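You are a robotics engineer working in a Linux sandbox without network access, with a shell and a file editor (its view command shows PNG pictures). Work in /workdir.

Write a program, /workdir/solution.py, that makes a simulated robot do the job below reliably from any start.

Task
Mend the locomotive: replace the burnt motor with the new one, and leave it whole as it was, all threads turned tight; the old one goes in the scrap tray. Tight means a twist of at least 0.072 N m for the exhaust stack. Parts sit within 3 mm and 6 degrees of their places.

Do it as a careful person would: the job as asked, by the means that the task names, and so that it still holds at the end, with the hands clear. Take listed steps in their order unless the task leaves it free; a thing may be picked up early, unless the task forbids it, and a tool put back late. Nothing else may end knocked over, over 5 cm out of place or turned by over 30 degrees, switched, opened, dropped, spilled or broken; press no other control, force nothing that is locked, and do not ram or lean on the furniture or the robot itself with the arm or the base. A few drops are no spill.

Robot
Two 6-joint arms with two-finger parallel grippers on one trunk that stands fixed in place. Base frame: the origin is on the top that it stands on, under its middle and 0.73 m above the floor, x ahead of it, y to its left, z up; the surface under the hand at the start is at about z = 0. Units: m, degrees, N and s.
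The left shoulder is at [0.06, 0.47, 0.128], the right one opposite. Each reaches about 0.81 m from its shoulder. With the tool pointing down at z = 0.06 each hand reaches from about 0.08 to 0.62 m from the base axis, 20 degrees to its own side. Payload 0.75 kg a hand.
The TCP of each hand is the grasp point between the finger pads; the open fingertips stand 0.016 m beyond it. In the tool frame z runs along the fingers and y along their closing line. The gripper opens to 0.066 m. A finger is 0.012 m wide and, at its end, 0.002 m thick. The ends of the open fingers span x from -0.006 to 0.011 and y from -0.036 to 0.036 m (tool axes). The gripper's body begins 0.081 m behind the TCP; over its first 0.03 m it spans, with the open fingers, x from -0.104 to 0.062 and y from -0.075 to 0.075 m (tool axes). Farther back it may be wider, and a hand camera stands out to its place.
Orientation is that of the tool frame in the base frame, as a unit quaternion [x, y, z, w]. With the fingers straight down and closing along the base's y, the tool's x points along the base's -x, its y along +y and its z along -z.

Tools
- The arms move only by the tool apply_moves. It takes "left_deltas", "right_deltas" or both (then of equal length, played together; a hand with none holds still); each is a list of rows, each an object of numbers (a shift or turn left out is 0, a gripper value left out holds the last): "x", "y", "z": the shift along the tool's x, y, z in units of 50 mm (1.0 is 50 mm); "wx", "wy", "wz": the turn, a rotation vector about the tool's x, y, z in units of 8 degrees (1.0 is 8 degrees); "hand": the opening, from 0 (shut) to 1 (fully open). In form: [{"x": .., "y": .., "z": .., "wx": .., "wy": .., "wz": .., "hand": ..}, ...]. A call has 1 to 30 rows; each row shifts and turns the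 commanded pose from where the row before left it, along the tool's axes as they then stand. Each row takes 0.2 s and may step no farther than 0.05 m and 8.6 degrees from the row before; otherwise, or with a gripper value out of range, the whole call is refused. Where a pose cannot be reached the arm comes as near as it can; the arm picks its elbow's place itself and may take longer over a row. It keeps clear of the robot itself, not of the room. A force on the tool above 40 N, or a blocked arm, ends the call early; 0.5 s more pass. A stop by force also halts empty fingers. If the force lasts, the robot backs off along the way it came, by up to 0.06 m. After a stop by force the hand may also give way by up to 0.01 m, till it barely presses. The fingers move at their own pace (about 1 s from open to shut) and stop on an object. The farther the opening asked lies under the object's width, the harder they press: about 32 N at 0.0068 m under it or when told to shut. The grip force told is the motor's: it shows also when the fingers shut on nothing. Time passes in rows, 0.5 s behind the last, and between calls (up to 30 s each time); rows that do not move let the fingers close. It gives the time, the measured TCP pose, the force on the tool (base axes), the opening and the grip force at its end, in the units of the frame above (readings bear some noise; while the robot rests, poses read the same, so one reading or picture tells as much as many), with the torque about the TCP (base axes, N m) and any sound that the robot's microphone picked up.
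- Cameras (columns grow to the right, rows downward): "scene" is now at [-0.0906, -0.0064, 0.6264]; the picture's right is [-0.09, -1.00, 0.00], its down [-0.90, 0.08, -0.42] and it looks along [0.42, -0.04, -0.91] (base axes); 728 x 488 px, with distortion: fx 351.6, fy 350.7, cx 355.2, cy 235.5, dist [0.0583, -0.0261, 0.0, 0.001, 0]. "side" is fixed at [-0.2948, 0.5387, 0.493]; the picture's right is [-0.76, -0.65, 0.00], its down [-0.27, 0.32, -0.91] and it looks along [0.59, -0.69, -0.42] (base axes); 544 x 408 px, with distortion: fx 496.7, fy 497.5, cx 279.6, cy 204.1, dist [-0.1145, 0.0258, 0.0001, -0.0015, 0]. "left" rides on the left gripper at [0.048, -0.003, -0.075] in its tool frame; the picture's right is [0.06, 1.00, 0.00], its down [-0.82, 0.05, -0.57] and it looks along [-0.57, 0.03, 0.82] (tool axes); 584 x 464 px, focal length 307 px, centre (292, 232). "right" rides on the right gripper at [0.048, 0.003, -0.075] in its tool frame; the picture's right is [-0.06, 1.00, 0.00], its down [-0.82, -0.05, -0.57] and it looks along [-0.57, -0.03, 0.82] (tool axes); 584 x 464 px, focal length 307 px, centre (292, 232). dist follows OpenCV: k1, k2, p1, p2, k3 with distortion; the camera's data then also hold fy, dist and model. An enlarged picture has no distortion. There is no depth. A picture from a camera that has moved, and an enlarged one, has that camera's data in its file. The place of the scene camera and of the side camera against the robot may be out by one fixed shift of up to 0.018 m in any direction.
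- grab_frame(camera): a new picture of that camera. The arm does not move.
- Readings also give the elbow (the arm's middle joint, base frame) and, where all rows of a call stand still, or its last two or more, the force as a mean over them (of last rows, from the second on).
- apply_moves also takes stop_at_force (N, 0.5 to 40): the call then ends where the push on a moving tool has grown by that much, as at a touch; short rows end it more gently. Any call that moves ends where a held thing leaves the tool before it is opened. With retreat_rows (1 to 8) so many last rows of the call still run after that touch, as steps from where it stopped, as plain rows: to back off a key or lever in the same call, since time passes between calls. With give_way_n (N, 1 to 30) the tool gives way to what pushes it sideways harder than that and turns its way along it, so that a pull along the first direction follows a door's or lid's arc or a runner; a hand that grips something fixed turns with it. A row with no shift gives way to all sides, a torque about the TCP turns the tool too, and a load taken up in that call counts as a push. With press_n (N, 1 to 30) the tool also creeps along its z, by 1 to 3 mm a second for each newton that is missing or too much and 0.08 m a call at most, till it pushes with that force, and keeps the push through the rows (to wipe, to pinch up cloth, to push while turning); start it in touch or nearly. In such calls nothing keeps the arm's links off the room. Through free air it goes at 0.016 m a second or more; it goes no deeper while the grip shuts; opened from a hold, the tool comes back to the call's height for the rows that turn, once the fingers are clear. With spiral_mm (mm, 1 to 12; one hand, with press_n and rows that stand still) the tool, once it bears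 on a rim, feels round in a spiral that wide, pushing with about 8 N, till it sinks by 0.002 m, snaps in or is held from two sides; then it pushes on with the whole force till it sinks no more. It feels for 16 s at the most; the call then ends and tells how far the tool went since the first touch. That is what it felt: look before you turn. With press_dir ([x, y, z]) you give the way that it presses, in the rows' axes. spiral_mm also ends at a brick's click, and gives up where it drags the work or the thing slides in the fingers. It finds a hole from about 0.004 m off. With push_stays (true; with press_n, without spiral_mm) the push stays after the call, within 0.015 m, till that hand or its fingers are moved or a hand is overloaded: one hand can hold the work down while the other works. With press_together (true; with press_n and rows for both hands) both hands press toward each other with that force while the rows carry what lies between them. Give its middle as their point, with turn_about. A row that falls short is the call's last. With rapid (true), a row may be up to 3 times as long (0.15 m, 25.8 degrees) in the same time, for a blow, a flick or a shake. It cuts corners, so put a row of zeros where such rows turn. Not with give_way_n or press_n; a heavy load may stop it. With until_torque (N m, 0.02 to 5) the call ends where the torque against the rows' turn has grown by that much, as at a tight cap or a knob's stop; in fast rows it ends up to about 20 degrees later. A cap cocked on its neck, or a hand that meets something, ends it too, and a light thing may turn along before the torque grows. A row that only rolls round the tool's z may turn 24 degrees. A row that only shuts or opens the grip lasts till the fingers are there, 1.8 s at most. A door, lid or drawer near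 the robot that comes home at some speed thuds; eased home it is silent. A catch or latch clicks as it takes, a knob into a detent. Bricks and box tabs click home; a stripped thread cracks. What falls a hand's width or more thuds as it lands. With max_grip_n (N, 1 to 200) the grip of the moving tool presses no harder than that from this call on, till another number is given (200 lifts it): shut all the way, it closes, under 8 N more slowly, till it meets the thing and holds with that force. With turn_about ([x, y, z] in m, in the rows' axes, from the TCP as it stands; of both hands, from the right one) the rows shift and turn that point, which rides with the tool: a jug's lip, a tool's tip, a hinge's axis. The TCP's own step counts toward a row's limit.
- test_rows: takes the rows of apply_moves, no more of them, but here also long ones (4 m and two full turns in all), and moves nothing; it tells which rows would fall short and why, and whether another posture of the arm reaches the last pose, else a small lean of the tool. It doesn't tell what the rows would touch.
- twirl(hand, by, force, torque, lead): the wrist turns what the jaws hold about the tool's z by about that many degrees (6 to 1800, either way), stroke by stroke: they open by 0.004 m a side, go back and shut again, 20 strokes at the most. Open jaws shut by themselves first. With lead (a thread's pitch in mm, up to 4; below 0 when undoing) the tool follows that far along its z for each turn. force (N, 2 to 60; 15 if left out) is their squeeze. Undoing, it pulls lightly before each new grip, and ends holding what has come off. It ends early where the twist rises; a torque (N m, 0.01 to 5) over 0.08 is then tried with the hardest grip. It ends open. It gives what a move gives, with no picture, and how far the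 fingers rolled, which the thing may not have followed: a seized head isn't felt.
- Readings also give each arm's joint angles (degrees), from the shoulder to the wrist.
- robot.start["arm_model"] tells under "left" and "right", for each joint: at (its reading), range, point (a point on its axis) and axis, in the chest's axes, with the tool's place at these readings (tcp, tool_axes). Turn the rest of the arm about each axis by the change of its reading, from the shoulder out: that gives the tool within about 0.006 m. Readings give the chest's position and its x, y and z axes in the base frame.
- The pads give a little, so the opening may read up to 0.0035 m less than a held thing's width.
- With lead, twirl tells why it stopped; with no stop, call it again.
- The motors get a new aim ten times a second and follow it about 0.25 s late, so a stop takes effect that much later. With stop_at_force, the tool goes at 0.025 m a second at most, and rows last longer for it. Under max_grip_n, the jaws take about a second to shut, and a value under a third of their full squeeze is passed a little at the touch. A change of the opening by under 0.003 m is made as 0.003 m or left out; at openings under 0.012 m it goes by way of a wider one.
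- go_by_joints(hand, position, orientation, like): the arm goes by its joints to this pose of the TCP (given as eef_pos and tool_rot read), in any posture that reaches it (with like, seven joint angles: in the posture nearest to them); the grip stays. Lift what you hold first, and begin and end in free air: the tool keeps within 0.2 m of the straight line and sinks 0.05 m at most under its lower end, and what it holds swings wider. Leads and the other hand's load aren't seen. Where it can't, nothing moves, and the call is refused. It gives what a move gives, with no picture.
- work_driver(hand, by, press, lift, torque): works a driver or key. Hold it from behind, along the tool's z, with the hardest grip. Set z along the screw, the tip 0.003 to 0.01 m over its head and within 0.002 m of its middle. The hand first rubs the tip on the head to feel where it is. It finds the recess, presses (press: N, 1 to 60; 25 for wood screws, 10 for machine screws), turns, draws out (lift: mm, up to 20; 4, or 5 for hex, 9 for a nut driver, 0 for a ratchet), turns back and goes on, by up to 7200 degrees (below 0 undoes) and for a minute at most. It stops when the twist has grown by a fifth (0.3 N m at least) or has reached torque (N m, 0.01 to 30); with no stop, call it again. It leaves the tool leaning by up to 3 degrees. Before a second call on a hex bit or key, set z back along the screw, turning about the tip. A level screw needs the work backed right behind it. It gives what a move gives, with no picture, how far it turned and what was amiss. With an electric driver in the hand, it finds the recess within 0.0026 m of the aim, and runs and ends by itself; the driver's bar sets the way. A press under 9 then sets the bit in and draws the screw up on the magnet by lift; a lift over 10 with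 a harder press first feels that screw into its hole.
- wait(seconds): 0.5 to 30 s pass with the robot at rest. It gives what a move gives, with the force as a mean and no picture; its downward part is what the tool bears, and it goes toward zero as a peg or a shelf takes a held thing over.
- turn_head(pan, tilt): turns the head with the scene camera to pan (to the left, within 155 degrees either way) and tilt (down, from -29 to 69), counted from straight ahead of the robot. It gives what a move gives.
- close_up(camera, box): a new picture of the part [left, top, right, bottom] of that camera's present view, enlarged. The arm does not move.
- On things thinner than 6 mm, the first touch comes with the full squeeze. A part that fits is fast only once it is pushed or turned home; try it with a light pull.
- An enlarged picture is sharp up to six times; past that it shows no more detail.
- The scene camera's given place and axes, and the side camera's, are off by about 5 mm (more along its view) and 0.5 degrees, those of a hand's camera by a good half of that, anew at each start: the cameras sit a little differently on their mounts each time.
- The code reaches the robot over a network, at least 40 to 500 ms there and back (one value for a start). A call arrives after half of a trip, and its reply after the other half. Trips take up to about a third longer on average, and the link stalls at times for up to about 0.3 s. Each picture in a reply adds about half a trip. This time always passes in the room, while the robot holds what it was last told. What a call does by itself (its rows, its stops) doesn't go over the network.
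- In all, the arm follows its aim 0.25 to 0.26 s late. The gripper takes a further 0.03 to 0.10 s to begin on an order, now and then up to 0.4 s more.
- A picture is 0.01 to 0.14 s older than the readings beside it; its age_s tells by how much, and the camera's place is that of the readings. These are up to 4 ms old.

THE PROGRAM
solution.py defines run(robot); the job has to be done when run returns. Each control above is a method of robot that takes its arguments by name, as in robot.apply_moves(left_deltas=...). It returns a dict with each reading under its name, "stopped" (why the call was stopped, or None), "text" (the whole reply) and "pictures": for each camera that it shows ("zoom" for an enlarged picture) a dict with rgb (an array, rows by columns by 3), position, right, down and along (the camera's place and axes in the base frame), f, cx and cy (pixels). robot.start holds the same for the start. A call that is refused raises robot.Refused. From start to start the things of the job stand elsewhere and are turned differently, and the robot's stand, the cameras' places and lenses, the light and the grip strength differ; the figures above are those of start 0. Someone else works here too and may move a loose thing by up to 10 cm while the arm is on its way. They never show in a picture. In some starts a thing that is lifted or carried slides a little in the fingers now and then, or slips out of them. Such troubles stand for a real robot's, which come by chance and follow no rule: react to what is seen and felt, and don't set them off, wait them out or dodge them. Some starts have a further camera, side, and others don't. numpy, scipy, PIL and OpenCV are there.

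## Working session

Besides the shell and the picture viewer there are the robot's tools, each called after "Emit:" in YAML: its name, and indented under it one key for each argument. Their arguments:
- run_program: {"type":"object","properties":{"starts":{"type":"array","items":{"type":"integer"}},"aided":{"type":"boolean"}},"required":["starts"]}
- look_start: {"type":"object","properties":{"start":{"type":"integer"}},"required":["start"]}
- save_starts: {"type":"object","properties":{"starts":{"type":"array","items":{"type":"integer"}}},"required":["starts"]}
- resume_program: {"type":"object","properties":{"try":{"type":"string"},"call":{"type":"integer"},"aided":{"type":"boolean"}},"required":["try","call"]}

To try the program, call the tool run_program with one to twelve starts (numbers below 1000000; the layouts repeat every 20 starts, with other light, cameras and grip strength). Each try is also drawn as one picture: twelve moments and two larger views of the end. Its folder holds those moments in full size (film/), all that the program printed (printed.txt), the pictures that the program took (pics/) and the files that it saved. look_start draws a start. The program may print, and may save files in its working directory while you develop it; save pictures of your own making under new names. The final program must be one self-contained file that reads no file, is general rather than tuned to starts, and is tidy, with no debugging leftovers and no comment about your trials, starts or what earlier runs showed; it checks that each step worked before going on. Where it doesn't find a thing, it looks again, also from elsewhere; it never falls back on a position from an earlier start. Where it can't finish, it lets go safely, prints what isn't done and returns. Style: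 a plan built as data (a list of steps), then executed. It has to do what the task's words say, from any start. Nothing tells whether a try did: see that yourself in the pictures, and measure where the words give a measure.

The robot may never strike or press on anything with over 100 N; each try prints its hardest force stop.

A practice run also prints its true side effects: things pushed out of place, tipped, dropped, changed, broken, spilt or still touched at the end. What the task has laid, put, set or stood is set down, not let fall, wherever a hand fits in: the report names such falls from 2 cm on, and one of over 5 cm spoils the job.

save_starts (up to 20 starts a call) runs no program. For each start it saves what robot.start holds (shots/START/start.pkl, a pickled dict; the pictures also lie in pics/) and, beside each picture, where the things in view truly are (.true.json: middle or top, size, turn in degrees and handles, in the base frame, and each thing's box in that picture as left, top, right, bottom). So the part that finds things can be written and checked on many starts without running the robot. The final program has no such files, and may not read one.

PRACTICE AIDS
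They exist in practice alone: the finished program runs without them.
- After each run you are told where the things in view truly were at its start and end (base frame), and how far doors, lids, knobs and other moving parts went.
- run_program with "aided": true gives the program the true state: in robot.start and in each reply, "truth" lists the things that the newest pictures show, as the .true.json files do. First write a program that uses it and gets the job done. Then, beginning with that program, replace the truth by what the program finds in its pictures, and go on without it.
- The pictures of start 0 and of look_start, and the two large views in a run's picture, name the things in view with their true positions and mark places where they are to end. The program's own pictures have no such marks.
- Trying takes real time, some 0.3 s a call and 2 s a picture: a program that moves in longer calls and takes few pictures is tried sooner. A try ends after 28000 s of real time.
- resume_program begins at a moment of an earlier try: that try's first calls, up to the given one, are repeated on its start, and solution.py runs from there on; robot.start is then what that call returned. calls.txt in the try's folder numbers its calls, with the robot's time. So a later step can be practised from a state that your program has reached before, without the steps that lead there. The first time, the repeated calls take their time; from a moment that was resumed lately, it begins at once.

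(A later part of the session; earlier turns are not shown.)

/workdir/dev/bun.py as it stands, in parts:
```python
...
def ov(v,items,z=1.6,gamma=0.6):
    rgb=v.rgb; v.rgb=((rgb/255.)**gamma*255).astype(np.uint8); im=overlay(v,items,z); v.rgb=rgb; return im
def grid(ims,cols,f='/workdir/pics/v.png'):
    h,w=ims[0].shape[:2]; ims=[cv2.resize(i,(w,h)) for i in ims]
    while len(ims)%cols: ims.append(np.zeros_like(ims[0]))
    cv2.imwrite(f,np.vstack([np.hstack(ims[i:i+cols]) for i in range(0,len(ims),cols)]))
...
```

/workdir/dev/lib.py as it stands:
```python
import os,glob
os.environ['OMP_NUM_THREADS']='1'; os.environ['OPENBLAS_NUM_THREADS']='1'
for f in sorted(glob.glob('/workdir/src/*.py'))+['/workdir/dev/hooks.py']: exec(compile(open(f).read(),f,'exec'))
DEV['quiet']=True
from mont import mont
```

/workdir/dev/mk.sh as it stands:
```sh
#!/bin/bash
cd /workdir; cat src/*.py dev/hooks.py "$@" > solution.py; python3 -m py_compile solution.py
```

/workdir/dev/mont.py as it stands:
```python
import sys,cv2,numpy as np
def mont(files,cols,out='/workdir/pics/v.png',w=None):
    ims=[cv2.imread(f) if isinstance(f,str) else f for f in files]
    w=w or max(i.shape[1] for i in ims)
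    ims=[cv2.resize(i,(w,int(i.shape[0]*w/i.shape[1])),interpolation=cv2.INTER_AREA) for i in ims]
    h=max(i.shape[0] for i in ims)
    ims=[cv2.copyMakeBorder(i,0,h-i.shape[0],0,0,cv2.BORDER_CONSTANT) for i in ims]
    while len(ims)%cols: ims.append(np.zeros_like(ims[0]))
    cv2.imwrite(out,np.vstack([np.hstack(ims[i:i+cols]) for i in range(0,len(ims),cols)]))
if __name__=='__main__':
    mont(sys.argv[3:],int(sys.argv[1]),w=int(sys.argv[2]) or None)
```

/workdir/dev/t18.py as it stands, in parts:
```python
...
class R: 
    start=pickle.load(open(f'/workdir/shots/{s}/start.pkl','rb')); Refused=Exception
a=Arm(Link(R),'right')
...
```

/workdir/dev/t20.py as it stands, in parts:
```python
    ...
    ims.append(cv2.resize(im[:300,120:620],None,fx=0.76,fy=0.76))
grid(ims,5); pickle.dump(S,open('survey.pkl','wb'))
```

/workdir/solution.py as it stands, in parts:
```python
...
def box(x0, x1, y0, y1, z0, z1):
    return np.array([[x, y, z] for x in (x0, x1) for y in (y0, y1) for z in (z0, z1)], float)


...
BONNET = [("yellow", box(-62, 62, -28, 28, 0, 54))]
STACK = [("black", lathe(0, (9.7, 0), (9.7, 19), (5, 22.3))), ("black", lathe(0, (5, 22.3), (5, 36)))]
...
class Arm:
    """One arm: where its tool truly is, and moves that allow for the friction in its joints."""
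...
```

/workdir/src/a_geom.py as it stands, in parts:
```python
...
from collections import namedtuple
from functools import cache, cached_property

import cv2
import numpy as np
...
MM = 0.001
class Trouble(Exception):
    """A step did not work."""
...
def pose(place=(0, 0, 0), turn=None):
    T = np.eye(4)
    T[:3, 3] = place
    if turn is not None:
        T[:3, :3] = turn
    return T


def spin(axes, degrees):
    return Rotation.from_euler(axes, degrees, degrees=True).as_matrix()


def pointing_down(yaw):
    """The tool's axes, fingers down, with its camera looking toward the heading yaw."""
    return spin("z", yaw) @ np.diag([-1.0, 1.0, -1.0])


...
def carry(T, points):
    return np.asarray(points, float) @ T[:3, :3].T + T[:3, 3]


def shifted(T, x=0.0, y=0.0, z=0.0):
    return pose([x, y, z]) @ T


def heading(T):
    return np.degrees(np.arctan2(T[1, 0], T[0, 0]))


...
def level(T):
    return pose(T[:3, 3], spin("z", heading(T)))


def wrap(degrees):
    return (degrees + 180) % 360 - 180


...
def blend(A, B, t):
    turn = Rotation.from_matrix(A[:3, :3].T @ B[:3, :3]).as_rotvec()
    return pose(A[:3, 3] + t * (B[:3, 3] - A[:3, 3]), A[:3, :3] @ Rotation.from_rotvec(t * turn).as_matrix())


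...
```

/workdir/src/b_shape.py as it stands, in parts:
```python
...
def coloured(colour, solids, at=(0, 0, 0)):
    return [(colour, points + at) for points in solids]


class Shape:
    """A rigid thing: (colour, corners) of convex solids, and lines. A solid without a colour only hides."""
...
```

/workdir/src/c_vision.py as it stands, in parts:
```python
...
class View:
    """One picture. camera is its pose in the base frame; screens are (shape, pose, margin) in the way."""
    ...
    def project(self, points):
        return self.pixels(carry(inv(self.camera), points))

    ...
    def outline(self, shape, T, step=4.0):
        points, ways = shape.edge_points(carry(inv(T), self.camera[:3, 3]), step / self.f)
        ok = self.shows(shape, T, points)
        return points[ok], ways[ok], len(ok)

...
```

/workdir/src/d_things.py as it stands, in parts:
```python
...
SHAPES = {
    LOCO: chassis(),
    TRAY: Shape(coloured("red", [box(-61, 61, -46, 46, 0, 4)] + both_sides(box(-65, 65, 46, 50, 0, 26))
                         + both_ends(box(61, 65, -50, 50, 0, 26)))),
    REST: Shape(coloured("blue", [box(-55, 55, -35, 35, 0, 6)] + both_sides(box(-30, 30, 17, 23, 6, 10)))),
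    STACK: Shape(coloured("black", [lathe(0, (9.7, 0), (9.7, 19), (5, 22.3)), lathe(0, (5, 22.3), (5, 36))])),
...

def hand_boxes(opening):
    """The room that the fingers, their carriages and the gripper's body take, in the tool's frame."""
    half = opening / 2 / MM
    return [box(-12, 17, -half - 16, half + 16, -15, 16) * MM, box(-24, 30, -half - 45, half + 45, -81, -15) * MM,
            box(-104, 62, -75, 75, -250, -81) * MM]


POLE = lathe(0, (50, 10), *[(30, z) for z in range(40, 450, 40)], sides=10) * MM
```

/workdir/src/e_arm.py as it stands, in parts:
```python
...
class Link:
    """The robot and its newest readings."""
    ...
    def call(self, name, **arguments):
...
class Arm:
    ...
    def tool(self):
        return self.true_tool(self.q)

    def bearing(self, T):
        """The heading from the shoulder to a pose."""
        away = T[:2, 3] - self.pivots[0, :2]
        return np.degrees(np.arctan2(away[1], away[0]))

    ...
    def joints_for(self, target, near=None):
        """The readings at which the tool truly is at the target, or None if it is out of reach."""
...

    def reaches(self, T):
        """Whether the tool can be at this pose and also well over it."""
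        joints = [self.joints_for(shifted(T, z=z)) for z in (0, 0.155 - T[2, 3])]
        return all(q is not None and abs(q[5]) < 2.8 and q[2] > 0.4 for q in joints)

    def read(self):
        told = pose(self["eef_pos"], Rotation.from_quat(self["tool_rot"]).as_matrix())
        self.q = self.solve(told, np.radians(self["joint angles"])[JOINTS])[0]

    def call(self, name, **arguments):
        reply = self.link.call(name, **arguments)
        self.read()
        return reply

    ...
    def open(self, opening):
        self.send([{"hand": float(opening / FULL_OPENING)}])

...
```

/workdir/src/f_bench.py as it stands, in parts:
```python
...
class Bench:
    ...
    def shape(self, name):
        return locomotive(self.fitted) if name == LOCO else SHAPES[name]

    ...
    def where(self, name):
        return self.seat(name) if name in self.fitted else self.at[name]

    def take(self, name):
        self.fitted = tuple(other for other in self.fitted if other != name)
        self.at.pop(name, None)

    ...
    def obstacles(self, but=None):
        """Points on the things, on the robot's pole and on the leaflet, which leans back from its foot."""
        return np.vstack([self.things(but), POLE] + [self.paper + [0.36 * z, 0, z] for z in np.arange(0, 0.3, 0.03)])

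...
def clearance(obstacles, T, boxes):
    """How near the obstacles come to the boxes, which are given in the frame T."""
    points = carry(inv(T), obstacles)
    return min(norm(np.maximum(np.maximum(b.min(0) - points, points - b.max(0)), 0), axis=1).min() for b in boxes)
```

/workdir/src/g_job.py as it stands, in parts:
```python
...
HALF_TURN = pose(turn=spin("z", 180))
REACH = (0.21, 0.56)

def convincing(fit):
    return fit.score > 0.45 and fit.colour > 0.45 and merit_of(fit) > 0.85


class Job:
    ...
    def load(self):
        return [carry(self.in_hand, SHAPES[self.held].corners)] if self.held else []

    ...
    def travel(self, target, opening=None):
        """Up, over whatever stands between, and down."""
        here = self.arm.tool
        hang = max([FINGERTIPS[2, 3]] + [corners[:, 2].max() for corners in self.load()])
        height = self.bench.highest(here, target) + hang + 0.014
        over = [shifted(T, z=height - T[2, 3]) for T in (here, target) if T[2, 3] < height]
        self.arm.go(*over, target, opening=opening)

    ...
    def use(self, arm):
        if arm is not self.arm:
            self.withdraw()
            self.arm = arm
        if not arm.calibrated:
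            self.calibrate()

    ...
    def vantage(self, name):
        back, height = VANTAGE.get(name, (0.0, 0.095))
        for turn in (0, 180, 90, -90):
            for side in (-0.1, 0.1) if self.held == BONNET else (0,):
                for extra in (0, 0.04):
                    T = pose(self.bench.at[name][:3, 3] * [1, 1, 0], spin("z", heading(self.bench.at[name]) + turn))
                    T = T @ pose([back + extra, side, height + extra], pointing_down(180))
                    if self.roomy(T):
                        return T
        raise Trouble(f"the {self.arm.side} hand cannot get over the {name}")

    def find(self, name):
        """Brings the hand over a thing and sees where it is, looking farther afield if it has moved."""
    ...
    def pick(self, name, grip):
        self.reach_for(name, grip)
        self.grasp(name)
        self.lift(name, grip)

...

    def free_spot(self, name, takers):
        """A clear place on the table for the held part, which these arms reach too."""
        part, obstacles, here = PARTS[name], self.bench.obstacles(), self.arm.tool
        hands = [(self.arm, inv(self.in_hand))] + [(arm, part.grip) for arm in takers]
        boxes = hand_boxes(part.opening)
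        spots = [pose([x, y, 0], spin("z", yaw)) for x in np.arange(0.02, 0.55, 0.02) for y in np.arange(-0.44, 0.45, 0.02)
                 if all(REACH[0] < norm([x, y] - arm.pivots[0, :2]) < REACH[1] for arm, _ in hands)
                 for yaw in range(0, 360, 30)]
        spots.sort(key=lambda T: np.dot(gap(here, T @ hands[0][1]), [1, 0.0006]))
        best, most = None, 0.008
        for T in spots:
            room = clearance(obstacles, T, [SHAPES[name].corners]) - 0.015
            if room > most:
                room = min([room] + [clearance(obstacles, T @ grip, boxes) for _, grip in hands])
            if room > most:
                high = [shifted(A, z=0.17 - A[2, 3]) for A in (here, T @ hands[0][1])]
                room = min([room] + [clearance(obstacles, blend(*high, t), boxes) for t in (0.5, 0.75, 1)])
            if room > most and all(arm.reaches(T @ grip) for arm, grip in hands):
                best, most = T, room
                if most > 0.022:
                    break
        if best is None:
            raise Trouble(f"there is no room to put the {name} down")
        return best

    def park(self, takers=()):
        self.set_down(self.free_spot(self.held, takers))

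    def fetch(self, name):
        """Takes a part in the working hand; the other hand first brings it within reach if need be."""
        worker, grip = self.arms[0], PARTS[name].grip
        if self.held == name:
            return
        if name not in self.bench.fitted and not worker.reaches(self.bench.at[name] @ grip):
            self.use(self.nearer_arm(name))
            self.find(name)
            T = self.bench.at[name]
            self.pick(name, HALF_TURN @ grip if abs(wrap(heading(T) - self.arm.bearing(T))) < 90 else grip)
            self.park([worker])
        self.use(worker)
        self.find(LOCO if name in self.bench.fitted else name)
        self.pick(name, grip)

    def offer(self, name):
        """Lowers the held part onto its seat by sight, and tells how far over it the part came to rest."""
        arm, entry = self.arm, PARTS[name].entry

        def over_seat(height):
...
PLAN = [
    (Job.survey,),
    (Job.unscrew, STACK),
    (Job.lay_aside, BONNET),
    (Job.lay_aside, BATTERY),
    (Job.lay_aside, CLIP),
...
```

```bash
cd /workdir; df -h . | tail -1; du -sh runs; python3 - <<'E'
s=open('src/g_job.py').read()
s=s.replace('''    def fetch(self, name):
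        """Takes a part in the working hand; the other hand first brings it within reach if need be."""
        worker, grip = self.arms[0], PARTS[name].grip
        if self.held == name:
            return
        if name not in''','''    def bring_near(self, name):
        """Moves a part that the working hand cannot take to where it can."""
        worker, grip = self.arms[0], PARTS[name].grip
        if name not in''')
s=s.replace('''            self.park([worker])
        self.use(worker)
        self.find(LOCO if name in self.bench.fitted else name)
        self.pick(name, grip)
''','''            self.park([worker])

    def fetch(self, name):
        if self.held != name:
            self.bring_near(name)
            self.use(self.arms[0])
            self.find(LOCO if name in self.bench.fitted else name)
            self.pick(name, PARTS[name].grip)
''')
s=s.replace('''    (Job.unscrew, STACK),''','''    (Job.bring_near, NEW_MOTOR),
    (Job.unscrew, STACK),''')
open('src/g_job.py','w').write(s)
E
cat > dev/hooks.py <<'E'


# ---- development hooks
import pickle, os, time, traceback, copy
np.set_printoptions(precision=2, suppress=True, linewidth=170)
DEV = dict(calls=0, n=0, pics=0, t0=time.time())
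def pr(T): return np.round(np.r_[T[:3,3]*1000,Rotation.from_matrix(T[:3,:3]).as_euler('xyz',degrees=True)],1)
def log(*a):
    if DEV.get('stdout'): print(*a)
    else:
        with open('log.txt','a') as f: print(f"[{DEV['calls']}]",*a,file=f)
_call=Link.call
def _call2(self,name,**k):
    DEV['calls']+=1
    r=_call(self,name,**k)
    if name in('grab_frame','close_up'): DEV['pics']+=1
    if r.get('truth'): DEV['truth']=r['truth']
    if r.get('stopped'): log('STOPPED',name,r['stopped'])
    extra=[l for l in r['text'].split('\n') if not l.startswith(('left_','right_','time_s','chest','head pan','left joints','right joints','taken')) and 'times; it has' not in l and l.strip()]
    if extra: log('TEXT',name,extra)
    return r
Link.call=_call2
def truth(name):
    for t in DEV.get('truth',[]):
        if t['name'].endswith(name) and 'centre' in t: return t
def tstr(name):
    t=truth(name)
    return '' if t is None else f"T{np.round(np.array(t['centre'])*1000).astype(int)}y{t['yaw']:.0f}t{t['tilt']}"
def overlay(v,items,z=1.5):
    im=cv2.resize(v.rgb[:,:,::-1],None,fx=z,fy=z,interpolation=cv2.INTER_CUBIC)
    for k,(m,T) in enumerate(items):
        P,_,_=v.outline(m,T,2.0); uv=(v.project(carry(T,P))+0.5)*z-0.5
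        col=[(255,0,255),(255,255,0),(0,255,0),(0,0,255)][k%4]
        for a in np.round(uv).astype(int): im[a[1],a[0]]=col
    return im
def dump(v,name,**k):
    pickle.dump(dict(jpg=cv2.imencode('.jpg',v.rgb,[1,98,cv2.IMWRITE_JPEG_SAMPLING_FACTOR,cv2.IMWRITE_JPEG_SAMPLING_FACTOR_444])[1],f=v.f,centre=v.centre,camera=v.camera,screens2=[((s.solids,s.lines),T,m) for s,T,m in v.screens],**k),open(name+'.pkl','wb'))
def mkshape(d):
    s=Shape.__new__(Shape); s.__dict__.update(d); return s
def undump(f):
    d=pickle.load(open(f,'rb')); rgb=d['rgb'] if 'rgb' in d else cv2.imdecode(d['jpg'],1)
    v=View(dict(rgb=rgb,f=d['f'],cx=d['centre'][0]+0.5,cy=d['centre'][1]+0.5),d['camera'])
    v.screens=[(mkshape(s),T,m) for s,T,m in d['screens']] if 'screens' in d else [(Shape(*s),T,m) for s,T,m in d['screens2']]; v.d=d
    return v
def sname(shape):
    return next((k for k,s in SHAPES.items() if s is shape),LOCO if shape.solids else 'fingers')
def logged(kind):
    f0=getattr(View,kind)
    def f(self,shape,guess,unsure,*a,**k):
        q=DEV.get('quiet'); DEV['quiet']=True; t=time.process_time()
        try: r=f0(self,shape,guess,unsure,*a,**k)
        finally: DEV['quiet']=q
        if not q:
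            DEV['n']+=1; name=f"L{DEV['n']:03d}"; d=pr(inv(guess)@r.pose) if kind=='locate' else pr(r.pose); nm=sname(shape)
            log(f"   {name} {kind[0]} {nm.split()[-1][:7]} s={r.score:.2f} c={r.colour:.2f} v={r.seen:.2f} {'' if convincing(r) else 'BAD '}d={d} {tstr(nm)}")
            dump(self,name,shape=(shape.solids,shape.lines),guess=guess,unsure=unsure,fit=tuple(r),name_=nm,truth=DEV.get('truth'))
        return r
    setattr(View,kind,f)
logged('locate'); logged('sweep')
def show(a,tag=''):
    log(tag,'t',a.link.reading['time_s'],pr(a.tool@pose(turn=np.diag([-1.,1,-1]))),'F',a['ft_force'],'Tq',a['torque'],'w',a.width,a['grip_force'],'q6',a['joint angles'][6])
def around(cls,name,after=None,before=None):
    f0=getattr(cls,name)
    def f(self,*a,**k):
        n=DEV['calls']
        if before: before(self,*a,**k)
        r=f0(self,*a,**k)
        if after: after(self,r,DEV['calls']-n,*a,**k)
        return r
    setattr(cls,name,f)
around(Arm,'settle',lambda s,r,n,T,*a:log('   settle',n,pr(inv(T)@s.tool)))
around(Arm,'shut',lambda s,r,n,*a:log('   shut',s.width,s['grip_force']))
around(Arm,'calibrate',lambda s,r,n,*a:log('   calib',round(r[1],2),pr(r[0]),np.degrees(s.bias).round(1),pr(s.mount)))
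_aim=Arm.aim_at
def _aim2(self,*a,**k):
    r=_aim(self,*a,**k)
    if 'trace' in DEV: DEV['trace'].append((round(self.tool[2,3]*1000,1),self['ft_force'][2]))
    return r
Arm.aim_at=_aim2
around(Arm,'lower',lambda s,r,n,*a:log('   lower',r,' '.join(f'{z}/{f:.0f}' for z,f in DEV.pop('trace'))),lambda s,*a:DEV.update(trace=[]))
for _n in ('find','search','reach_for','lift','offer','confirm','release'):
    around(Job,_n,None,lambda s,*a,_n=_n,**k:log(' ',_n,s.arm.side,*[x for x in a if isinstance(x,str)]))
around(Job,'free_spot',lambda s,r,n,*a:log('  spot',pr(r)))
def save_state(job,k):
    arms=[{n:v for n,v in vars(a).items() if n!='link'} for a in job.arms]
    rest={n:v for n,v in vars(job).items() if n not in('link','arms','arm','bench')}
    pickle.dump(dict(calls=DEV['calls'],arms=arms,arm=job.arms.index(job.arm),bench=vars(job.bench),rest=rest,start={k:v for k,v in job.link.robot.start.items()} if k==0 else None),open(f'S{k}.pkl','wb'))
def load_state(robot,folder,k,origin=None):
    st=pickle.load(open(f'/workdir/runs/{origin or folder}/S0.pkl','rb'))['start']; d=pickle.load(open(f'/workdir/runs/{folder}/S{k}.pkl','rb'))
    class R:
        start=st; Refused=robot.Refused
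        def __getattr__(s,n): return getattr(robot,n)
    job=Job(R()); job.link.reading=robot.start; save_state(job,0)
    for a,v in zip(job.arms,d['arms']): vars(a).update(v)
    job.arm=job.arms[d['arm']]; vars(job.bench).update(d['bench']); vars(job).update(d['rest']); DEV['calls']=d['calls']
    job.arm.call('wait',seconds=0.5)
    return job
def run(robot):
    first=DEV.get('resume',(0,0))[1]
    job=load_state(robot,*DEV['resume']) if first else Job(robot)
    try:
        for k,(step,*things) in enumerate(PLAN):
            if k<first: continue
            save_state(job,k); log('=== STEP',k,step.__name__,*things,'sim',job.link.reading['time_s'],'real',round(time.time()-DEV['t0']),'pics',DEV['pics'])
            step(job,*things)
        save_state(job,len(PLAN))
    except Exception:
        log(traceback.format_exc()); print(traceback.format_exc()[-300:])
    log('END sim',job.link.reading['time_s'],'real',round(time.time()-DEV['t0']),'pics',DEV['pics'])
E
cat > dev/lv.py <<'E'
"""view logged fits: lv.py run n n n"""
from bun import *
import sys
ims=[]
for n in sys.argv[2:]:
    v=undump(glob.glob(f'/workdir/runs/{sys.argv[1]}*/L{int(n):03d}.pkl')[0]); d=v.d; m=Shape(*d['shape'])
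    im=ov(v,[(m,d['fit'][0])],1.1 if v.size[0]<600 else 0.9,0.7); cv2.putText(im,f"{n} {d['name_']} {d['fit'][1]:.2f} {d['fit'][2]:.2f}",(5,20),0,0.6,(255,255,255),2); ims.append(im)
grid(ims,min(3,len(ims)))
E
dev/mk.sh; cd dev; cat > t21.py <<'E'
from lib import *
S=pickle.load(open('survey.pkl','rb'))
for s in range(20):
    class R:
        start=pickle.load(open(f'/workdir/shots/{s}/start.pkl','rb')); Refused=Exception
    j=Job(R); b=j.bench; (L,T,Rr),F=S[s]; b.at={LOCO:level(L),TRAY:level(T),REST:level(Rr)}; b.paper=F
    for k in b.at: b.at[k][2,3]=0
    DEV['stdout']=True; out=[]; t=time.time()
    def stand(arm,T):
        j.arm=arm; arm.q=arm.joints_for(T)
    M=b.at[REST]@pose([0,0,.006]); g=PARTS[NEW_MOTOR].grip
    if abs(wrap(heading(M)-j.arms[1].bearing(M)))<90: g=HALF_TURN@g
    stand(j.arms[1],shifted(M@g,z=0.03)); j.held,j.in_hand=NEW_MOTOR,inv(g)
    fs=Job.free_spot.__closure__
    log=lambda *a:None
    def spot(name,takers):
        P=j.free_spot(name,takers); b.put(name,P); ob=b.obstacles(name)
        out.append(f"{name.split()[-1][:4]} {pr(P)[[0,1,5]].astype(int)} {clearance(ob,P@inv(j.in_hand),hand_boxes(PARTS[name].opening))*1000:.0f}/{clearance(ob,P,[SHAPES[name].corners])*1000:.0f}")
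    spot(NEW_MOTOR,[j.arms[0]])
    for name in (STACK,BONNET,BATTERY,CLIP):
        stand(j.arms[0],shifted(b.where(name)@PARTS[name].grip,z=0.03)); b.take(name); j.held,j.in_hand=name,inv(PARTS[name].grip); spot(name,[])
    print(s,' | '.join(out),round(time.time()-t,1))
E
python3 t21.py
```

```text
/dev/vda        252G  2.0G   80G   3% /
443M	runsTraceback (most recent call last):
  File "/workdir/dev/t21.py", line 19, in <module>
    spot(NEW_MOTOR,[j.arms[0]])
    ~~~~^^^^^^^^^^^^^^^^^^^^^^^
  File "/workdir/dev/t21.py", line 17, in spot
    P=j.free_spot(name,takers); b.put(name,P); ob=b.obstacles(name)
  File "/workdir/dev/hooks.py", line 67, in f
    r=f0(self,*a,**k)
  File "/workdir/src/g_job.py", line 251, in free_spot
    raise Trouble(f"there is no room to put the {name} down")
lib.Trouble: there is no room to put the new motor down
```

```bash
cd /workdir/dev; cat > t22.py <<'E'
from bun import *
ims=[]
for s in range(20):
    class R:
        start=pickle.load(open(f'/workdir/shots/{s}/start.pkl','rb')); Refused=Exception
    if 'side' not in R.start['pictures']: continue
    v=View(R.start['pictures']['side']); a=Arm(Link(R),'left')
    m=Shape(coloured('x',[b/MM for b in hand_boxes(0.066)])); c=v.project(carry(a.tool,[0,0,-0.08]))
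    if not((c>60).all() and (c<v.size-60).all()): continue
    im=ov(v,[(m,a.tool)],3,0.5); c=(c*3).astype(int); im=cv2.copyMakeBorder(im,300,300,300,300,0); ims.append(im[c[1]:c[1]+600,c[0]:c[0]+600]); print(s,end=' ')
grid(ims[:3],3)
E
python3 t22.py
```

```text
0 1 3 4 5 6 7 8 9 10 11 12 13 14 15 16 17 18 19 
```

View /workdir/pics/v.png

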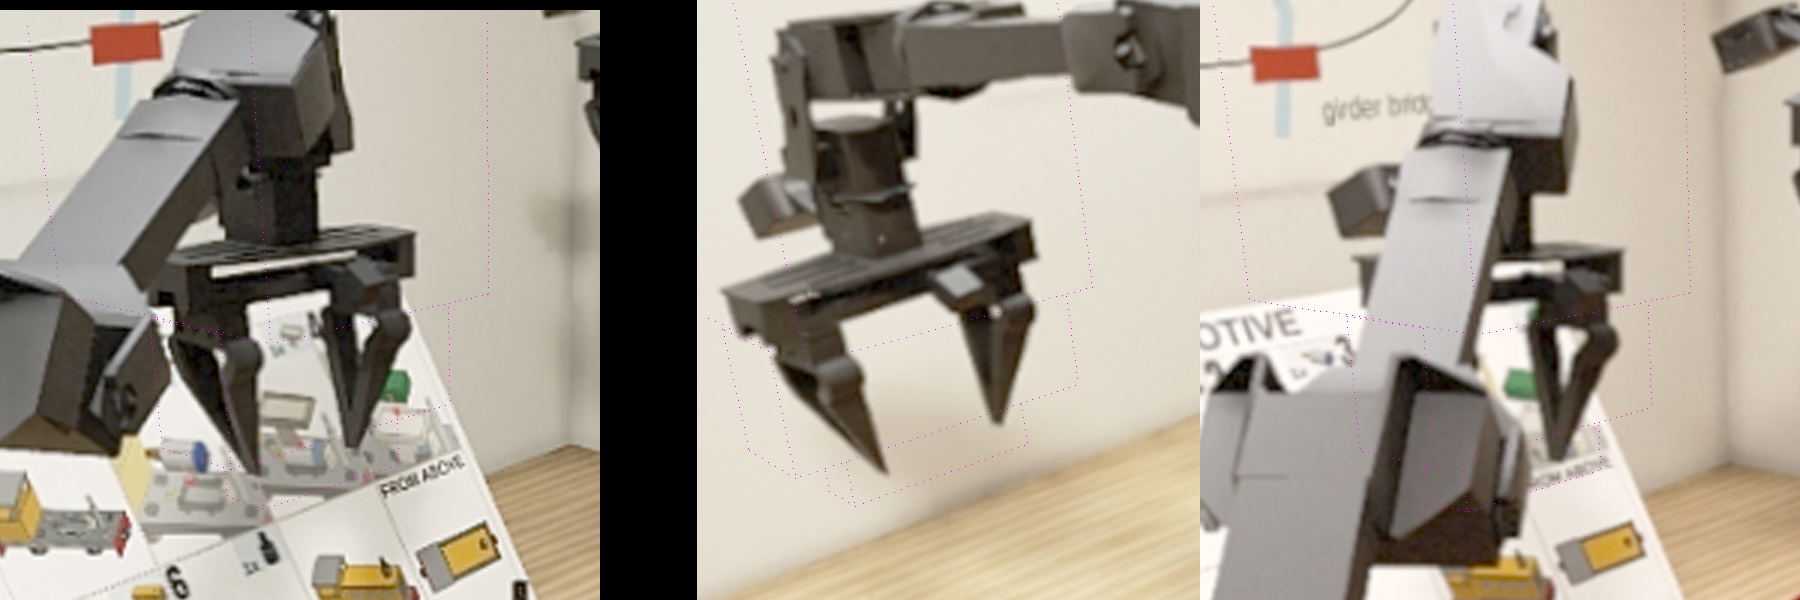

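```bash
cd /workdir; python3 - <<'E'
s=open('src/d_things.py').read()
a=s.index('def hand_boxes'); b=s.index('POLE =')
s=s[:a]+'''def hand_boxes(opening):
    """The room that the fingers, their rail and the cameras' boom take, in the tool's frame."""
    half = opening / 2 / MM
    return [box(-12, 17, -half - 16, half + 16, -15, 16) * MM, box(-24, 30, -half - 32, half + 32, -48, -15) * MM,
            box(-40, 40, -77, 77, -250, -60) * MM, box(-104, 62, -28, 28, -250, -75) * MM]


'''+s[b:]
open('src/d_things.py','w').write(s)
s=open('src/e_arm.py').read()
a=s.index('    def reaches'); b=s.index('    def read(self')
s=s[:a]+'''    def reaches(self, T, rise=0.035):
        """Whether the tool can be at this pose and a little over it, with room to spare in its joints."""
        joints = [self.joints_for(shifted(T, z=z)) for z in (0, rise)]
        return all(q is not None and abs(q[5]) < 2.9 and q[2] > 0.33 for q in joints)

    def stretched(self, T):
        """The pose itself if it is in reach, else with the fingers leaning as far outward as it takes."""
        across = spin("z", self.bearing(T))[:, 1]
        leaning = [pose(T[:3, 3], Rotation.from_rotvec(-across * a).as_matrix() @ T[:3, :3]) for a in np.arange(0, 0.5, 0.04)]
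        return next((A for A in leaning if self.reaches(A, 0)), T)

'''+s[b:]
open('src/e_arm.py','w').write(s)
s=open('src/g_job.py').read()
s=s.replace('''        over = [shifted(T, z=height - T[2, 3]) for T in (here, target) if T[2, 3] < height]''','''        over = [self.arm.stretched(shifted(T, z=height - T[2, 3])) for T in (here, target) if T[2, 3] < height]''')
s=s.replace('''                    T = T @ pose([back + extra, side, height + extra], pointing_down(180))
''','''                    T = self.arm.stretched(T @ pose([back + extra, side, height + extra], pointing_down(180)))
''')
s=s.replace('REACH = (0.21, 0.56)','REACH = (0.21, 0.59)')
s=s.replace('''np.arange(0.02, 0.55, 0.02) for y in np.arange(-0.44, 0.45, 0.02)''','''np.arange(0.02, 0.55, 0.015) for y in np.arange(-0.44, 0.45, 0.015)''')
s=s.replace('''room = clearance(obstacles, T, [SHAPES[name].corners]) - 0.015''','''room = clearance(obstacles, T, [SHAPES[name].corners]) - 0.01''')
open('src/g_job.py','w').write(s)
E
cd dev; python3 t21.py
```

```text
  spot [ 95. 115.   0.   0.   0. -90.]
  spot [ 140. -170.    0.    0.    0.  -60.]
  spot [ 95. -95.   0.   0.   0.  30.]
  spot [ 140. -245.    0.    0.    0.  -60.]
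  spot [  35. -215.    0.    0.    0.  -90.]
0 moto [ 95 115 -90] 22/61 | stac [ 140 -170  -60] 24/80 | bonn [ 95 -95  30] 23/45 | pack [ 140 -245  -60] 28/35 | clip [  35 -215  -90] 32/34 5.4
  spot [290.  70.   0.   0.   0. -90.]
  spot [  80. -215.    0.    0.    0.  -90.]
  spot [275. -80.   0.   0.   0. -90.]
  spot [  50. -125.    0.    0.    0. -150.]
  spot [395. -80.   0.   0.   0. -90.]
1 moto [290  70 -90] 22/62 | stac [  80 -215  -90] 32/67 | bonn [275 -80 -90] 24/39 | pack [  50 -125 -150] 26/55 | clip [395 -80 -90] 31/58 4.4
  spot [ 65. 115.   0.   0.   0. 150.]
  spot [  80. -140.    0.    0.    0.  -60.]
  spot [  20. -200.    0.    0.    0.  -60.]
  spot [ 290. -245.    0.    0.    0.  -30.]
  spot [ 290. -365.    0.    0.    0.  -60.]
2 moto [ 65 115 150] 21/43 | stac [  80 -140  -60] 23/86 | bonn [  20 -200  -60] 26/44 | pack [ 290 -245  -30] 25/35 | clip [ 290 -365  -60] 25/38 6.5
  spot [155. 100.   0.   0.   0. -90.]
  spot [ 110. -140.    0.    0.    0. -120.]
  spot [ 350. -125.    0.    0.    0. -120.]
  spot [ 140.  -20.    0.    0.    0. -120.]
  spot [ 245. -215.    0.    0.    0. -120.]
3 moto [155 100 -90] 33/94 | stac [ 110 -140 -120] 27/63 | bonn [ 350 -125 -120] 28/33 | pack [ 140  -20 -120] 23/65 | clip [ 245 -215 -120] 24/35 4.0
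  spot [320.  55.   0.   0.   0. -90.]
  spot [410. -95.   0.   0.   0. -30.]
  spot [ 170. -170.    0.    0.    0.  -60.]
  spot [365. -35.   0.   0.   0. -30.]
  spot [ 395. -185.    0.    0.    0.  -60.]
4 moto [320  55 -90] 29/74 | stac [410 -95 -30] 25/64 | bonn [ 170 -170  -60] 25/37 | pack [365 -35 -30] 23/35 | clip [ 395 -185  -60] 33/44 4.2
  spot [305. -50.   0.   0.   0. -60.]
  spot [ 305. -140.    0.    0.    0.  -90.]
  spot [  65. -155.    0.    0.    0.  -90.]
  spot [ 290. -215.    0.    0.    0.  -90.]
  spot [ 260.   70.    0.    0.    0. -120.]
5 moto [305 -50 -60] 24/45 | stac [ 305 -140  -90] 22/55 | bonn [  65 -155  -90] 23/40 | pack [ 290 -215  -90] 29/39 | clip [ 260   70 -120] 22/45 5.2
  spot [365.  25.   0.   0.   0. -90.]
  spot [ 215. -230.    0.    0.    0.  -60.]
  spot [125. -95.   0.   0.   0. -90.]
  spot [365. -80.   0.   0.   0. -60.]
  spot [ 350. -185.    0.    0.    0.  -60.]
6 moto [365  25 -90] 30/82 | stac [ 215 -230  -60] 22/57 | bonn [125 -95 -90] 22/34 | pack [365 -80 -60] 29/49 | clip [ 350 -185  -60] 28/38 3.9
  spot [125. 100.   0.   0.   0. -90.]
  spot [  65. -155.    0.    0.    0. -120.]
  spot [ 290. -155.    0.    0.    0. -120.]
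  spot [ 125. -215.    0.    0.    0.  -90.]
  spot [  35. -230.    0.    0.    0. -120.]
7 moto [125 100 -90] 29/40 | stac [  65 -155 -120] 27/61 | bonn [ 290 -155 -120] 24/42 | pack [ 125 -215  -90] 27/42 | clip [  35 -230 -120] 27/39 4.3
  spot [ 80. 115.   0.   0.   0. -90.]
  spot [ 245. -155.    0.    0.    0.    0.]
  spot [ 140. -155.    0.    0.    0.    0.]
  spot [290.  70.   0.   0.   0. -90.]
  spot [ 305. -200.    0.    0.    0.  -30.]
8 moto [ 80 115 -90] 18/59 | stac [ 245 -155    0] 24/83 | bonn [ 140 -155    0] 31/33 | pack [290  70 -90] 23/43 | clip [ 305 -200  -30] 36/34 4.8
  spot [350.  40.   0.   0.   0. -90.]
  spot [  95. -230.    0.    0.    0.  -90.]
  spot [ 305. -125.    0.    0.    0.  -90.]
  spot [  65. -155.    0.    0.    0.  -90.]
  spot [ 185. -260.    0.    0.    0. -120.]
9 moto [350  40 -90] 22/71 | stac [  95 -230  -90] 24/61 | bonn [ 305 -125  -90] 22/43 | pack [  65 -155  -90] 24/41 | clip [ 185 -260 -120] 25/32 3.7
  spot [245.  85.   0.   0.   0. -90.]
  spot [ 170. -170.    0.    0.    0. -120.]
  spot [ 215.  -65.    0.    0.    0. -120.]
  spot [ 395. -200.    0.    0.    0. -120.]
  spot [ 425. -290.    0.    0.    0. -120.]
10 moto [245  85 -90] 48/39 | stac [ 170 -170 -120] 28/65 | bonn [ 215  -65 -120] 22/38 | pack [ 395 -200 -120] 24/64 | clip [ 425 -290 -120] 22/33 3.9
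  spot [185. 100.   0.   0.   0. -90.]
  spot [ 230. -170.    0.    0.    0.  -90.]
  spot [200. -35.   0.   0.   0. -90.]
  spot [ 365. -185.    0.    0.    0.  -90.]
  spot [ 140. -170.    0.    0.    0.  -90.]
11 moto [185 100 -90] 45/35 | stac [ 230 -170  -90] 22/62 | bonn [200 -35 -90] 27/40 | pack [ 365 -185  -90] 24/38 | clip [ 140 -170  -90] 25/43 4.0
  spot [140. 100.   0.   0.   0. -90.]
  spot [  95. -140.    0.    0.    0. -120.]
  spot [ 320. -125.    0.    0.    0. -120.]
  spot [ 155. -200.    0.    0.    0.  -90.]
  spot [110. -50.   0.   0.   0. 180.]
12 moto [140 100 -90] 25/87 | stac [  95 -140 -120] 25/61 | bonn [ 320 -125 -120] 24/38 | pack [ 155 -200  -90] 27/46 | clip [110 -50 180] 22/39 3.9
  spot [245.  85.   0.   0.   0. -90.]
  spot [ 320. -185.    0.    0.    0.  -60.]
  spot [245. -95.   0.   0.   0. -60.]
  spot [ 485. -260.    0.    0.    0.  -30.]
  spot [ 245. -245.    0.    0.    0.  -60.]
13 moto [245  85 -90] 60/50 | stac [ 320 -185  -60] 29/67 | bonn [245 -95 -60] 29/44 | pack [ 485 -260  -30] 23/34 | clip [ 245 -245  -60] 30/39 4.1
  spot [ 140.  100.    0.    0.    0. -120.]
  spot [ 125. -140.    0.    0.    0. -150.]
  spot [ 260. -110.    0.    0.    0. -150.]
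  spot [ 395.  -80.    0.    0.    0. -150.]
  spot [ 65. -95.   0.   0.   0. 150.]
14 moto [ 140  100 -120] 22/64 | stac [ 125 -140 -150] 24/61 | bonn [ 260 -110 -150] 23/44 | pack [ 395  -80 -150] 25/44 | clip [ 65 -95 150] 23/32 4.1
  spot [170. 100.   0.   0.   0. -90.]
  spot [ 200. -185.    0.    0.    0.  -60.]
  spot [155. -80.   0.   0.   0. -60.]
  spot [ 410.  -35.    0.    0.    0. -150.]
  spot [ 110. -200.    0.    0.    0.  -90.]
15 moto [170 100 -90] 30/69 | stac [ 200 -185  -60] 23/68 | bonn [155 -80 -60] 24/42 | pack [ 410  -35 -150] 24/50 | clip [ 110 -200  -90] 25/36 4.2
  spot [185. 100.   0.   0.   0. -90.]
  spot [ 125. -125.    0.    0.    0. -120.]
  spot [ 140.  -35.    0.    0.    0. -150.]
  spot [ 320. -185.    0.    0.    0. -120.]
  spot [  95.   85.    0.    0.    0. -120.]
16 moto [185 100 -90] 28/36 | stac [ 125 -125 -120] 28/64 | bonn [ 140  -35 -150] 24/33 | pack [ 320 -185 -120] 22/53 | clip [  95   85 -120] 29/42 3.9
  spot [ 245.   85.    0.    0.    0. -120.]
  spot [ 305. -215.    0.    0.    0.  -30.]
  spot [ 200. -185.    0.    0.    0.  -30.]
  spot [ 395. -215.    0.    0.    0.  -60.]
  spot [155.  -5.   0.   0.   0. -30.]
17 moto [ 245   85 -120] 25/45 | stac [ 305 -215  -30] 26/66 | bonn [ 200 -185  -30] 26/34 | pack [ 395 -215  -60] 23/38 | clip [155  -5 -30] 25/47 4.1
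  spot [320.  55.   0.   0.   0. -90.]
  spot [410. -35.   0.   0.   0. -30.]
  spot [ 230. -200.    0.    0.    0.  -30.]
  spot [ 410. -200.    0.    0.    0.    0.]
  spot [ 110. -155.    0.    0.    0.  -30.]
18 moto [320  55 -90] 25/77 | stac [410 -35 -30] 22/62 | bonn [ 230 -200  -30] 23/35 | pack [ 410 -200    0] 27/44 | clip [ 110 -155  -30] 27/34 3.9
  spot [185. 100.   0.   0.   0. -90.]
  spot [ 140. -110.    0.    0.    0. -120.]
  spot [ 365. -125.    0.    0.    0. -120.]
  spot [ 170.   10.    0.    0.    0. -120.]
  spot [ 245. -200.    0.    0.    0. -120.]
19 moto [185 100 -90] 32/91 | stac [ 140 -110 -120] 24/62 | bonn [ 365 -125 -120] 27/49 | pack [ 170   10 -120] 23/35 | clip [ 245 -200 -120] 27/33 3.5
```

```bash
cd /workdir; python3 - <<'E'
s=open('src/g_job.py').read()
a=s.index('    def free_spot'); b=s.index('    def park')
s=s[:a]+'''    def free_spot(self, name, takers):
        """A clear place on the table for the held part, near at hand, which these arms reach too."""
        obstacles, here, grip = self.bench.obstacles(), self.arm.tool, inv(self.in_hand)
        hands = [(self.arm, grip)] + [(arm, PARTS[name].grip) for arm in takers]
        boxes, spots = hand_boxes(PARTS[name].opening), []
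        for x, y in product(np.arange(0.02, 0.55, 0.015), np.arange(-0.44, 0.45, 0.015)):
            spans = [norm([x, y] - arm.pivots[0, :2]) for arm, _ in hands]
            if REACH[0] < min(spans) and max(spans) < REACH[1]:
                cost = norm([x, y] - here[:2, 3]) + 3 * max(0, max(spans) - 0.48)
                spots += [(cost + 0.0005 * abs(wrap(yaw + heading(grip) - heading(here))), x, y, yaw)
                          for yaw in range(0, 360, 30)]

        def rooms(T):
            yield clearance(obstacles, T, [SHAPES[name].corners]) - 0.008
            for arm, hold in hands:
                yield clearance(obstacles, T @ hold, boxes)
                yield arm.elbow_room(obstacles, T)
            high = [shifted(A, z=0.17 - A[2, 3]) for A in (here, T @ grip)]
            for t in (0.5, 0.75, 1):
                yield clearance(obstacles, blend(*high, t), boxes)
            yield float(all(arm.reaches(T @ hold) for arm, hold in hands))

        best, most = None, 0.008
        for _, x, y, yaw in sorted(spots):
            T = pose([x, y, 0], spin("z", yaw))
            if all(room > most for room in rooms(T)):
                best, most = T, min(rooms(T))
                if most > 0.027:
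                    break
        if best is None:
            raise Trouble(f"there is no room to put the {name} down")
        return best

'''+s[b:]
open('src/g_job.py','w').write(s)
s=open('src/e_arm.py').read()
s=s.replace('''    def stretched(self''','''    def elbow_room(self, obstacles, T):
        """How near the obstacles come to the arm's links when the hand is over T."""
        shoulder = pose(self.pivots[0] * [1, 1, 0], spin("z", self.bearing(T)))
        return clearance(obstacles, shoulder, [box(0, norm(T[:2, 3] - shoulder[:2, 3]), -0.03, 0.03, 0.16, 0.5)])

    def stretched(self''')
open('src/e_arm.py','w').write(s)
s=open('src/a_geom.py').read()
s=s.replace('cached_property\n','cached_property\nfrom itertools import product\n')
open('src/a_geom.py','w').write(s)
E
cd dev; python3 t21.py | grep -v "^  spot"; ./mk.sh
```

```text
0 moto [ 95 115 -90] 22/61 | stac [ 125 -155  -60] 29/88 | bonn [  35 -170  -60] 28/48 | pack [ 155 -230  -30] 30/38 | clip [ 350 -395  -60] 43/36 3.5
1 moto [305  10 -90] 32/100 | stac [  80 -215  -90] 32/67 | bonn [ 305 -125  -90] 38/48 | pack [  20 -140  180] 33/58 | clip [ 140 -275    0] 30/35 2.2
2 moto [ 95 115 180] 19/41 | stac [  80 -155  -60] 28/73 | bonn [  20 -230  -60] 31/44 | pack [ 290 -245    0] 34/39 | clip [ 290 -380  -60] 34/39 3.6
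3 moto [ 140   55 -120] 30/75 | stac [  95 -125 -120] 28/73 | bonn [ 365 -125 -150] 35/46 | pack [ 230 -215 -120] 29/46 | clip [ 125 -200  -90] 36/35 1.6
4 moto [350  25 -90] 27/88 | stac [ 410 -155  -60] 29/73 | bonn [ 170 -185  -60] 34/40 | pack [ 395 -230  -90] 28/39 | clip [  35 -155  -30] 37/42 2.4
5 moto [305 -65  90] 25/56 | stac [ 305 -185  -60] 29/67 | bonn [  50 -170  -90] 32/58 | pack [ 305 -260  -90] 28/39 | clip [ 350 -350  -60] 27/39 3.2
6 moto [365  10 -90] 30/86 | stac [ 215 -245  -60] 31/72 | bonn [ 125 -125  -90] 30/41 | pack [ 350  -95 -150] 29/46 | clip [ 365 -185  -60] 33/39 1.7
7 moto [125 100 -90] 29/40 | stac [  65 -155 -120] 27/61 | bonn [ 290 -170 -120] 29/40 | pack [ 125 -215  -90] 27/42 | clip [  35 -245 -120] 30/39 2.1
8 moto [ 80 115 -90] 18/59 | stac [ 290 -170    0] 34/80 | bonn [ 170 -155    0] 31/48 | pack [  35 -155    0] 45/47 | clip [  50 -245    0] 28/48 2.6
9 moto [110 100 -90] 34/72 | stac [  95 -245  -90] 34/72 | bonn [ 305 -155  -90] 29/39 | pack [  80 -140  -30] 32/47 | clip [ 170 -290  -60] 32/37 2.0
10 moto [155  -5 -90] 48/91 | stac [ 170 -170 -120] 28/65 | bonn [ 410 -200 -120] 32/40 | pack [230 -50 -30] 36/39 | clip [ 110  -95 -150] 30/38 1.5
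11 moto [140  -5 -90] 33/76 | stac [ 350 -200 -120] 27/60 | bonn [ 185 -110 -120] 29/35 | pack [ 410 -260  -90] 28/46 | clip [ 125 -230 -120] 28/41 1.7
12 moto [125  85 -90] 32/77 | stac [ 335 -155 -120] 28/79 | bonn [  80 -125 -120] 33/37 | pack [ 170 -215 -150] 31/53 | clip [ 380  -80 -120] 30/47 2.2
13 moto [155  -5 -90] 48/91 | stac [ 320 -185  -60] 29/67 | bonn [245 -95 -60] 29/37 | pack [ 470 -275    0] 27/37 | clip [ 245 -245  -60] 30/39 1.3
14 moto [ 95 100 180] 28/64 | stac [ 140 -155 -150] 27/71 | bonn [ 260 -125 -150] 31/48 | pack [  65 -125  180] 27/41 | clip [ 395 -125  180] 31/37 1.6
15 moto [140  55 -60] 30/67 | stac [ 200 -200  -60] 30/55 | bonn [155 -95 -60] 31/42 | pack [ 140 -260  -90] 28/46 | clip [  65 -185  -60] 33/41 2.0
16 moto [140  10 -90] 32/76 | stac [ 125 -125 -120] 28/64 | bonn [ 320 -215  -60] 28/39 | pack [ 110 -200 -120] 31/38 | clip [  35 -140 -120] 29/46 1.8
17 moto [140  25 -90] 30/76 | stac [ 350 -215   60] 27/61 | bonn [ 230 -200  -30] 32/43 | pack [ 125 -125  -30] 29/40 | clip [ 470 -290    0] 31/38 1.7
18 moto [125  85 -90] 34/77 | stac [ 245 -245  -30] 28/65 | bonn [ 140 -185  -30] 34/49 | pack [ 410 -200    0] 27/44 | clip [ 215 -320  -90] 29/35 2.3
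19 moto [140  10 -90] 28/76 | stac [ 290 -200 -120] 27/58 | bonn [ 380 -110 -120] 27/51 | pack [ 155 -125 -120] 30/43 | clip [ 185 -230 -120] 32/44 1.3
```

Emit:
run_program:
  starts: [12]
  aided: true

```text
start 12: the program ran to its end; ended at 51 s after 23 calls; force stops 0; side effects: none; picture: runs/019_start12/film.png
truly, at the start (base frame, m): diesel locomotive middle [0.234, -0.039, 0.056], turned -114.0 degrees; new motor middle [0.306, 0.227, 0.017], turned -90.0 degrees; engine bonnet middle [0.223, -0.063, 0.065], turned -114.0 degrees; exhaust stack middle [0.206, -0.101, 0.11], turned -114.0 degrees; scrap tray top [0.294, -0.304, 0.004], turned -112.0 degrees; scrap tray middle [0.294, -0.304, 0.013], turned -112.0 degrees; motor rest middle [0.306, 0.22, 0.005], turned -90.0 degrees; locomotive leaflet middle [0.624, -0.107, 0.133], turned -88.0 degrees
truly, at the end (base frame, m): diesel locomotive middle [0.234, -0.039, 0.056], turned -114.0 degrees; new motor middle [0.306, 0.227, 0.017], turned -90.0 degrees; engine bonnet middle [0.223, -0.063, 0.065], turned -114.0 degrees; exhaust stack middle [0.206, -0.101, 0.11], turned -114.0 degrees; scrap tray top [0.294, -0.304, 0.004], turned -112.0 degrees; motor rest middle [0.306, 0.22, 0.005], turned -90.0 degrees; scrap tray middle [0.294, -0.304, 0.013], turned -112.0 degrees; locomotive leaflet middle [0.624, -0.107, 0.133], turned -88.0 degrees
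py", line 1099, in pick
    self.reach_for(name, grip)
    ~~~~~~~~~~~~~~^^^^^^^^^^^^
  File "solution.py", line 1342, in f
    r=f0(self,*a,**k)
  File "solution.py", line 1079, in reach_for
    raise Trouble(f"the {owner} is not where it was")
<run_path>.Trouble: the new motor is not where it was
```

```bash
cd /workdir; head -30 runs/019_start12/log.txt | cut -c1-190; wc -l solution.py; cd dev; python3 lv.py 019 4 6 11 12 13 14
```

```text
[0] === STEP 0 survey sim 0.0 real 0 pics 0
[3]    L001 s locomot s=0.70 c=0.78 v=0.49 d=[ 239.8  -36.7    0.2   -0.1    0.1 -114.3] T[234 -39  56]y-114t0
[3]    L002 s tray s=0.67 c=0.88 v=0.68 d=[ 302.3 -304.6    1.7    0.3   -0.1 -112.2] T[ 294 -304   13]y-112t0
[3]    L003 s rest s=0.80 c=0.67 v=1.00 d=[315.  231.4   0.5  -0.1  -0.   90.9] T[306 220   5]y-90t0
[3]   search right new motor
[5]    L004 s motor s=0.66 c=0.85 v=0.76 d=[320.8 236.4   1.1   0.2  -0.  -90.4] T[306 227  17]y-90t0
[5] === STEP 1 bring_near new motor sim 5.5 real 18 pics 3
[6]    L005 l fingers s=1.00 c=1.00 v=1.00 d=[-0.5  3.7 -2.8  0.1 -0.1 -0. ] 
[6]   find left motor rest
[8]    L006 l rest s=0.82 c=0.73 v=0.80 d=[-3.  10.4 -2.2  0.6 -1.2 -0.6] T[306 220   5]y-90t0
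[10]    L007 l rest s=0.95 c=0.84 v=0.76 d=[-0.3  0.9 -1.2  0.8 -1.5 -0. ] T[306 220   5]y-90t0
[10]    calib 0.15 [308.5 219.    0.    0.    0.   90.4] [ 0.  -0.1 -0.2  0.5 -1.2  0.  -0.1 -0.2  0.   0. ] [ 47.6  -6.  -72.2 -35.1   0.1  86.6]
[12]    L008 l rest s=0.91 c=0.71 v=0.82 d=[ 0.7 -2.3  1.   0.2  0.1 -0.2] T[306 220   5]y-90t0
[12]    calib 0.51 [310.5 220.    0.    0.    0.   90.6] [-0.  -0.3 -0.   0.2 -1.2  0.4  0.3 -0.3  0.1 -0.1] [ 47.1  -6.  -72.1 -35.2   0.1  86.6]
[14]    L009 l rest s=0.92 c=0.80 v=0.82 d=[ 1.1 -0.4 -0.6 -0.1  0.4  0. ] T[306 220   5]y-90t0
[14]    calib 0.54 [310.8 219.5   0.    0.    0.   89.8] [ 0.  -0.1 -0.4  0.3 -0.9 -0.4  0.7 -0.4  0.1 -0. ] [ 47.   -6.2 -72.1 -35.2   0.3  86.6]
[16]    L010 l rest s=0.95 c=0.88 v=0.86 d=[ 0.4  0.9 -1.3 -0.2  0.2  0. ] T[306 220   5]y-90t0
[16]    calib 0.62 [308.9 221.6   0.    0.    0.   89.5] [-0.  -0.4 -0.2  0.2 -0.8 -0.8  0.5  0.   0.1  0.1] [ 47.3  -6.3 -72.  -35.2   0.3  86.6]
[16]   find left new motor
[18]    L011 l motor s=0.98 c=0.69 v=0.90 d=[ 16.3 -11.8   6.9  -0.4  -0.1  -0. ] T[306 227  17]y-90t0
[20]    L012 l motor s=0.97 c=0.69 v=0.88 d=[ 0.2  0.2  0.2 -0.2 -0.2 -0.1] T[306 227  17]y-90t0
[20]   reach_for left new motor
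[23]    L013 l motor s=0.76 c=0.38 v=0.83 BAD d=[-2.5  0.4 -0.7  0.2 -0.1  0.1] T[306 227  17]y-90t0
[23] Traceback (most recent call last):
  File "solution.py", line 1380, in run
    step(job,*things)
    ~~~~^^^^^^^^^^^^^
  File "solution.py", line 1161, in bring_near
    self.pick(name, HALF_TURN @ grip if abs(wrap(heading(T) - self.arm.bearing(T))) < 90 else grip)
    ~~~~~~~~~^^^^^^^^^^^^^^^^^^^^^^^^^^^^^^^^^^^^^^^^^^^^^^^^^^^^^^^^^^^^^^^^^^^^^^^^^^^^^^^^^^^^^^
1384 solution.pyTraceback (most recent call last):
  File "/workdir/dev/lv.py", line 6, in <module>
    v=undump(glob.glob(f'/workdir/runs/{sys.argv[1]}*/L{int(n):03d}.pkl')[0]); d=v.d; m=Shape(*d['shape'])
             ~~~~~~~~~~~~~~~~~~~~~~~~~~~~~~~~~~~~~~~~~~~~~~~~~~~~~~~~~~~~^^^
IndexError: list index out of range
```

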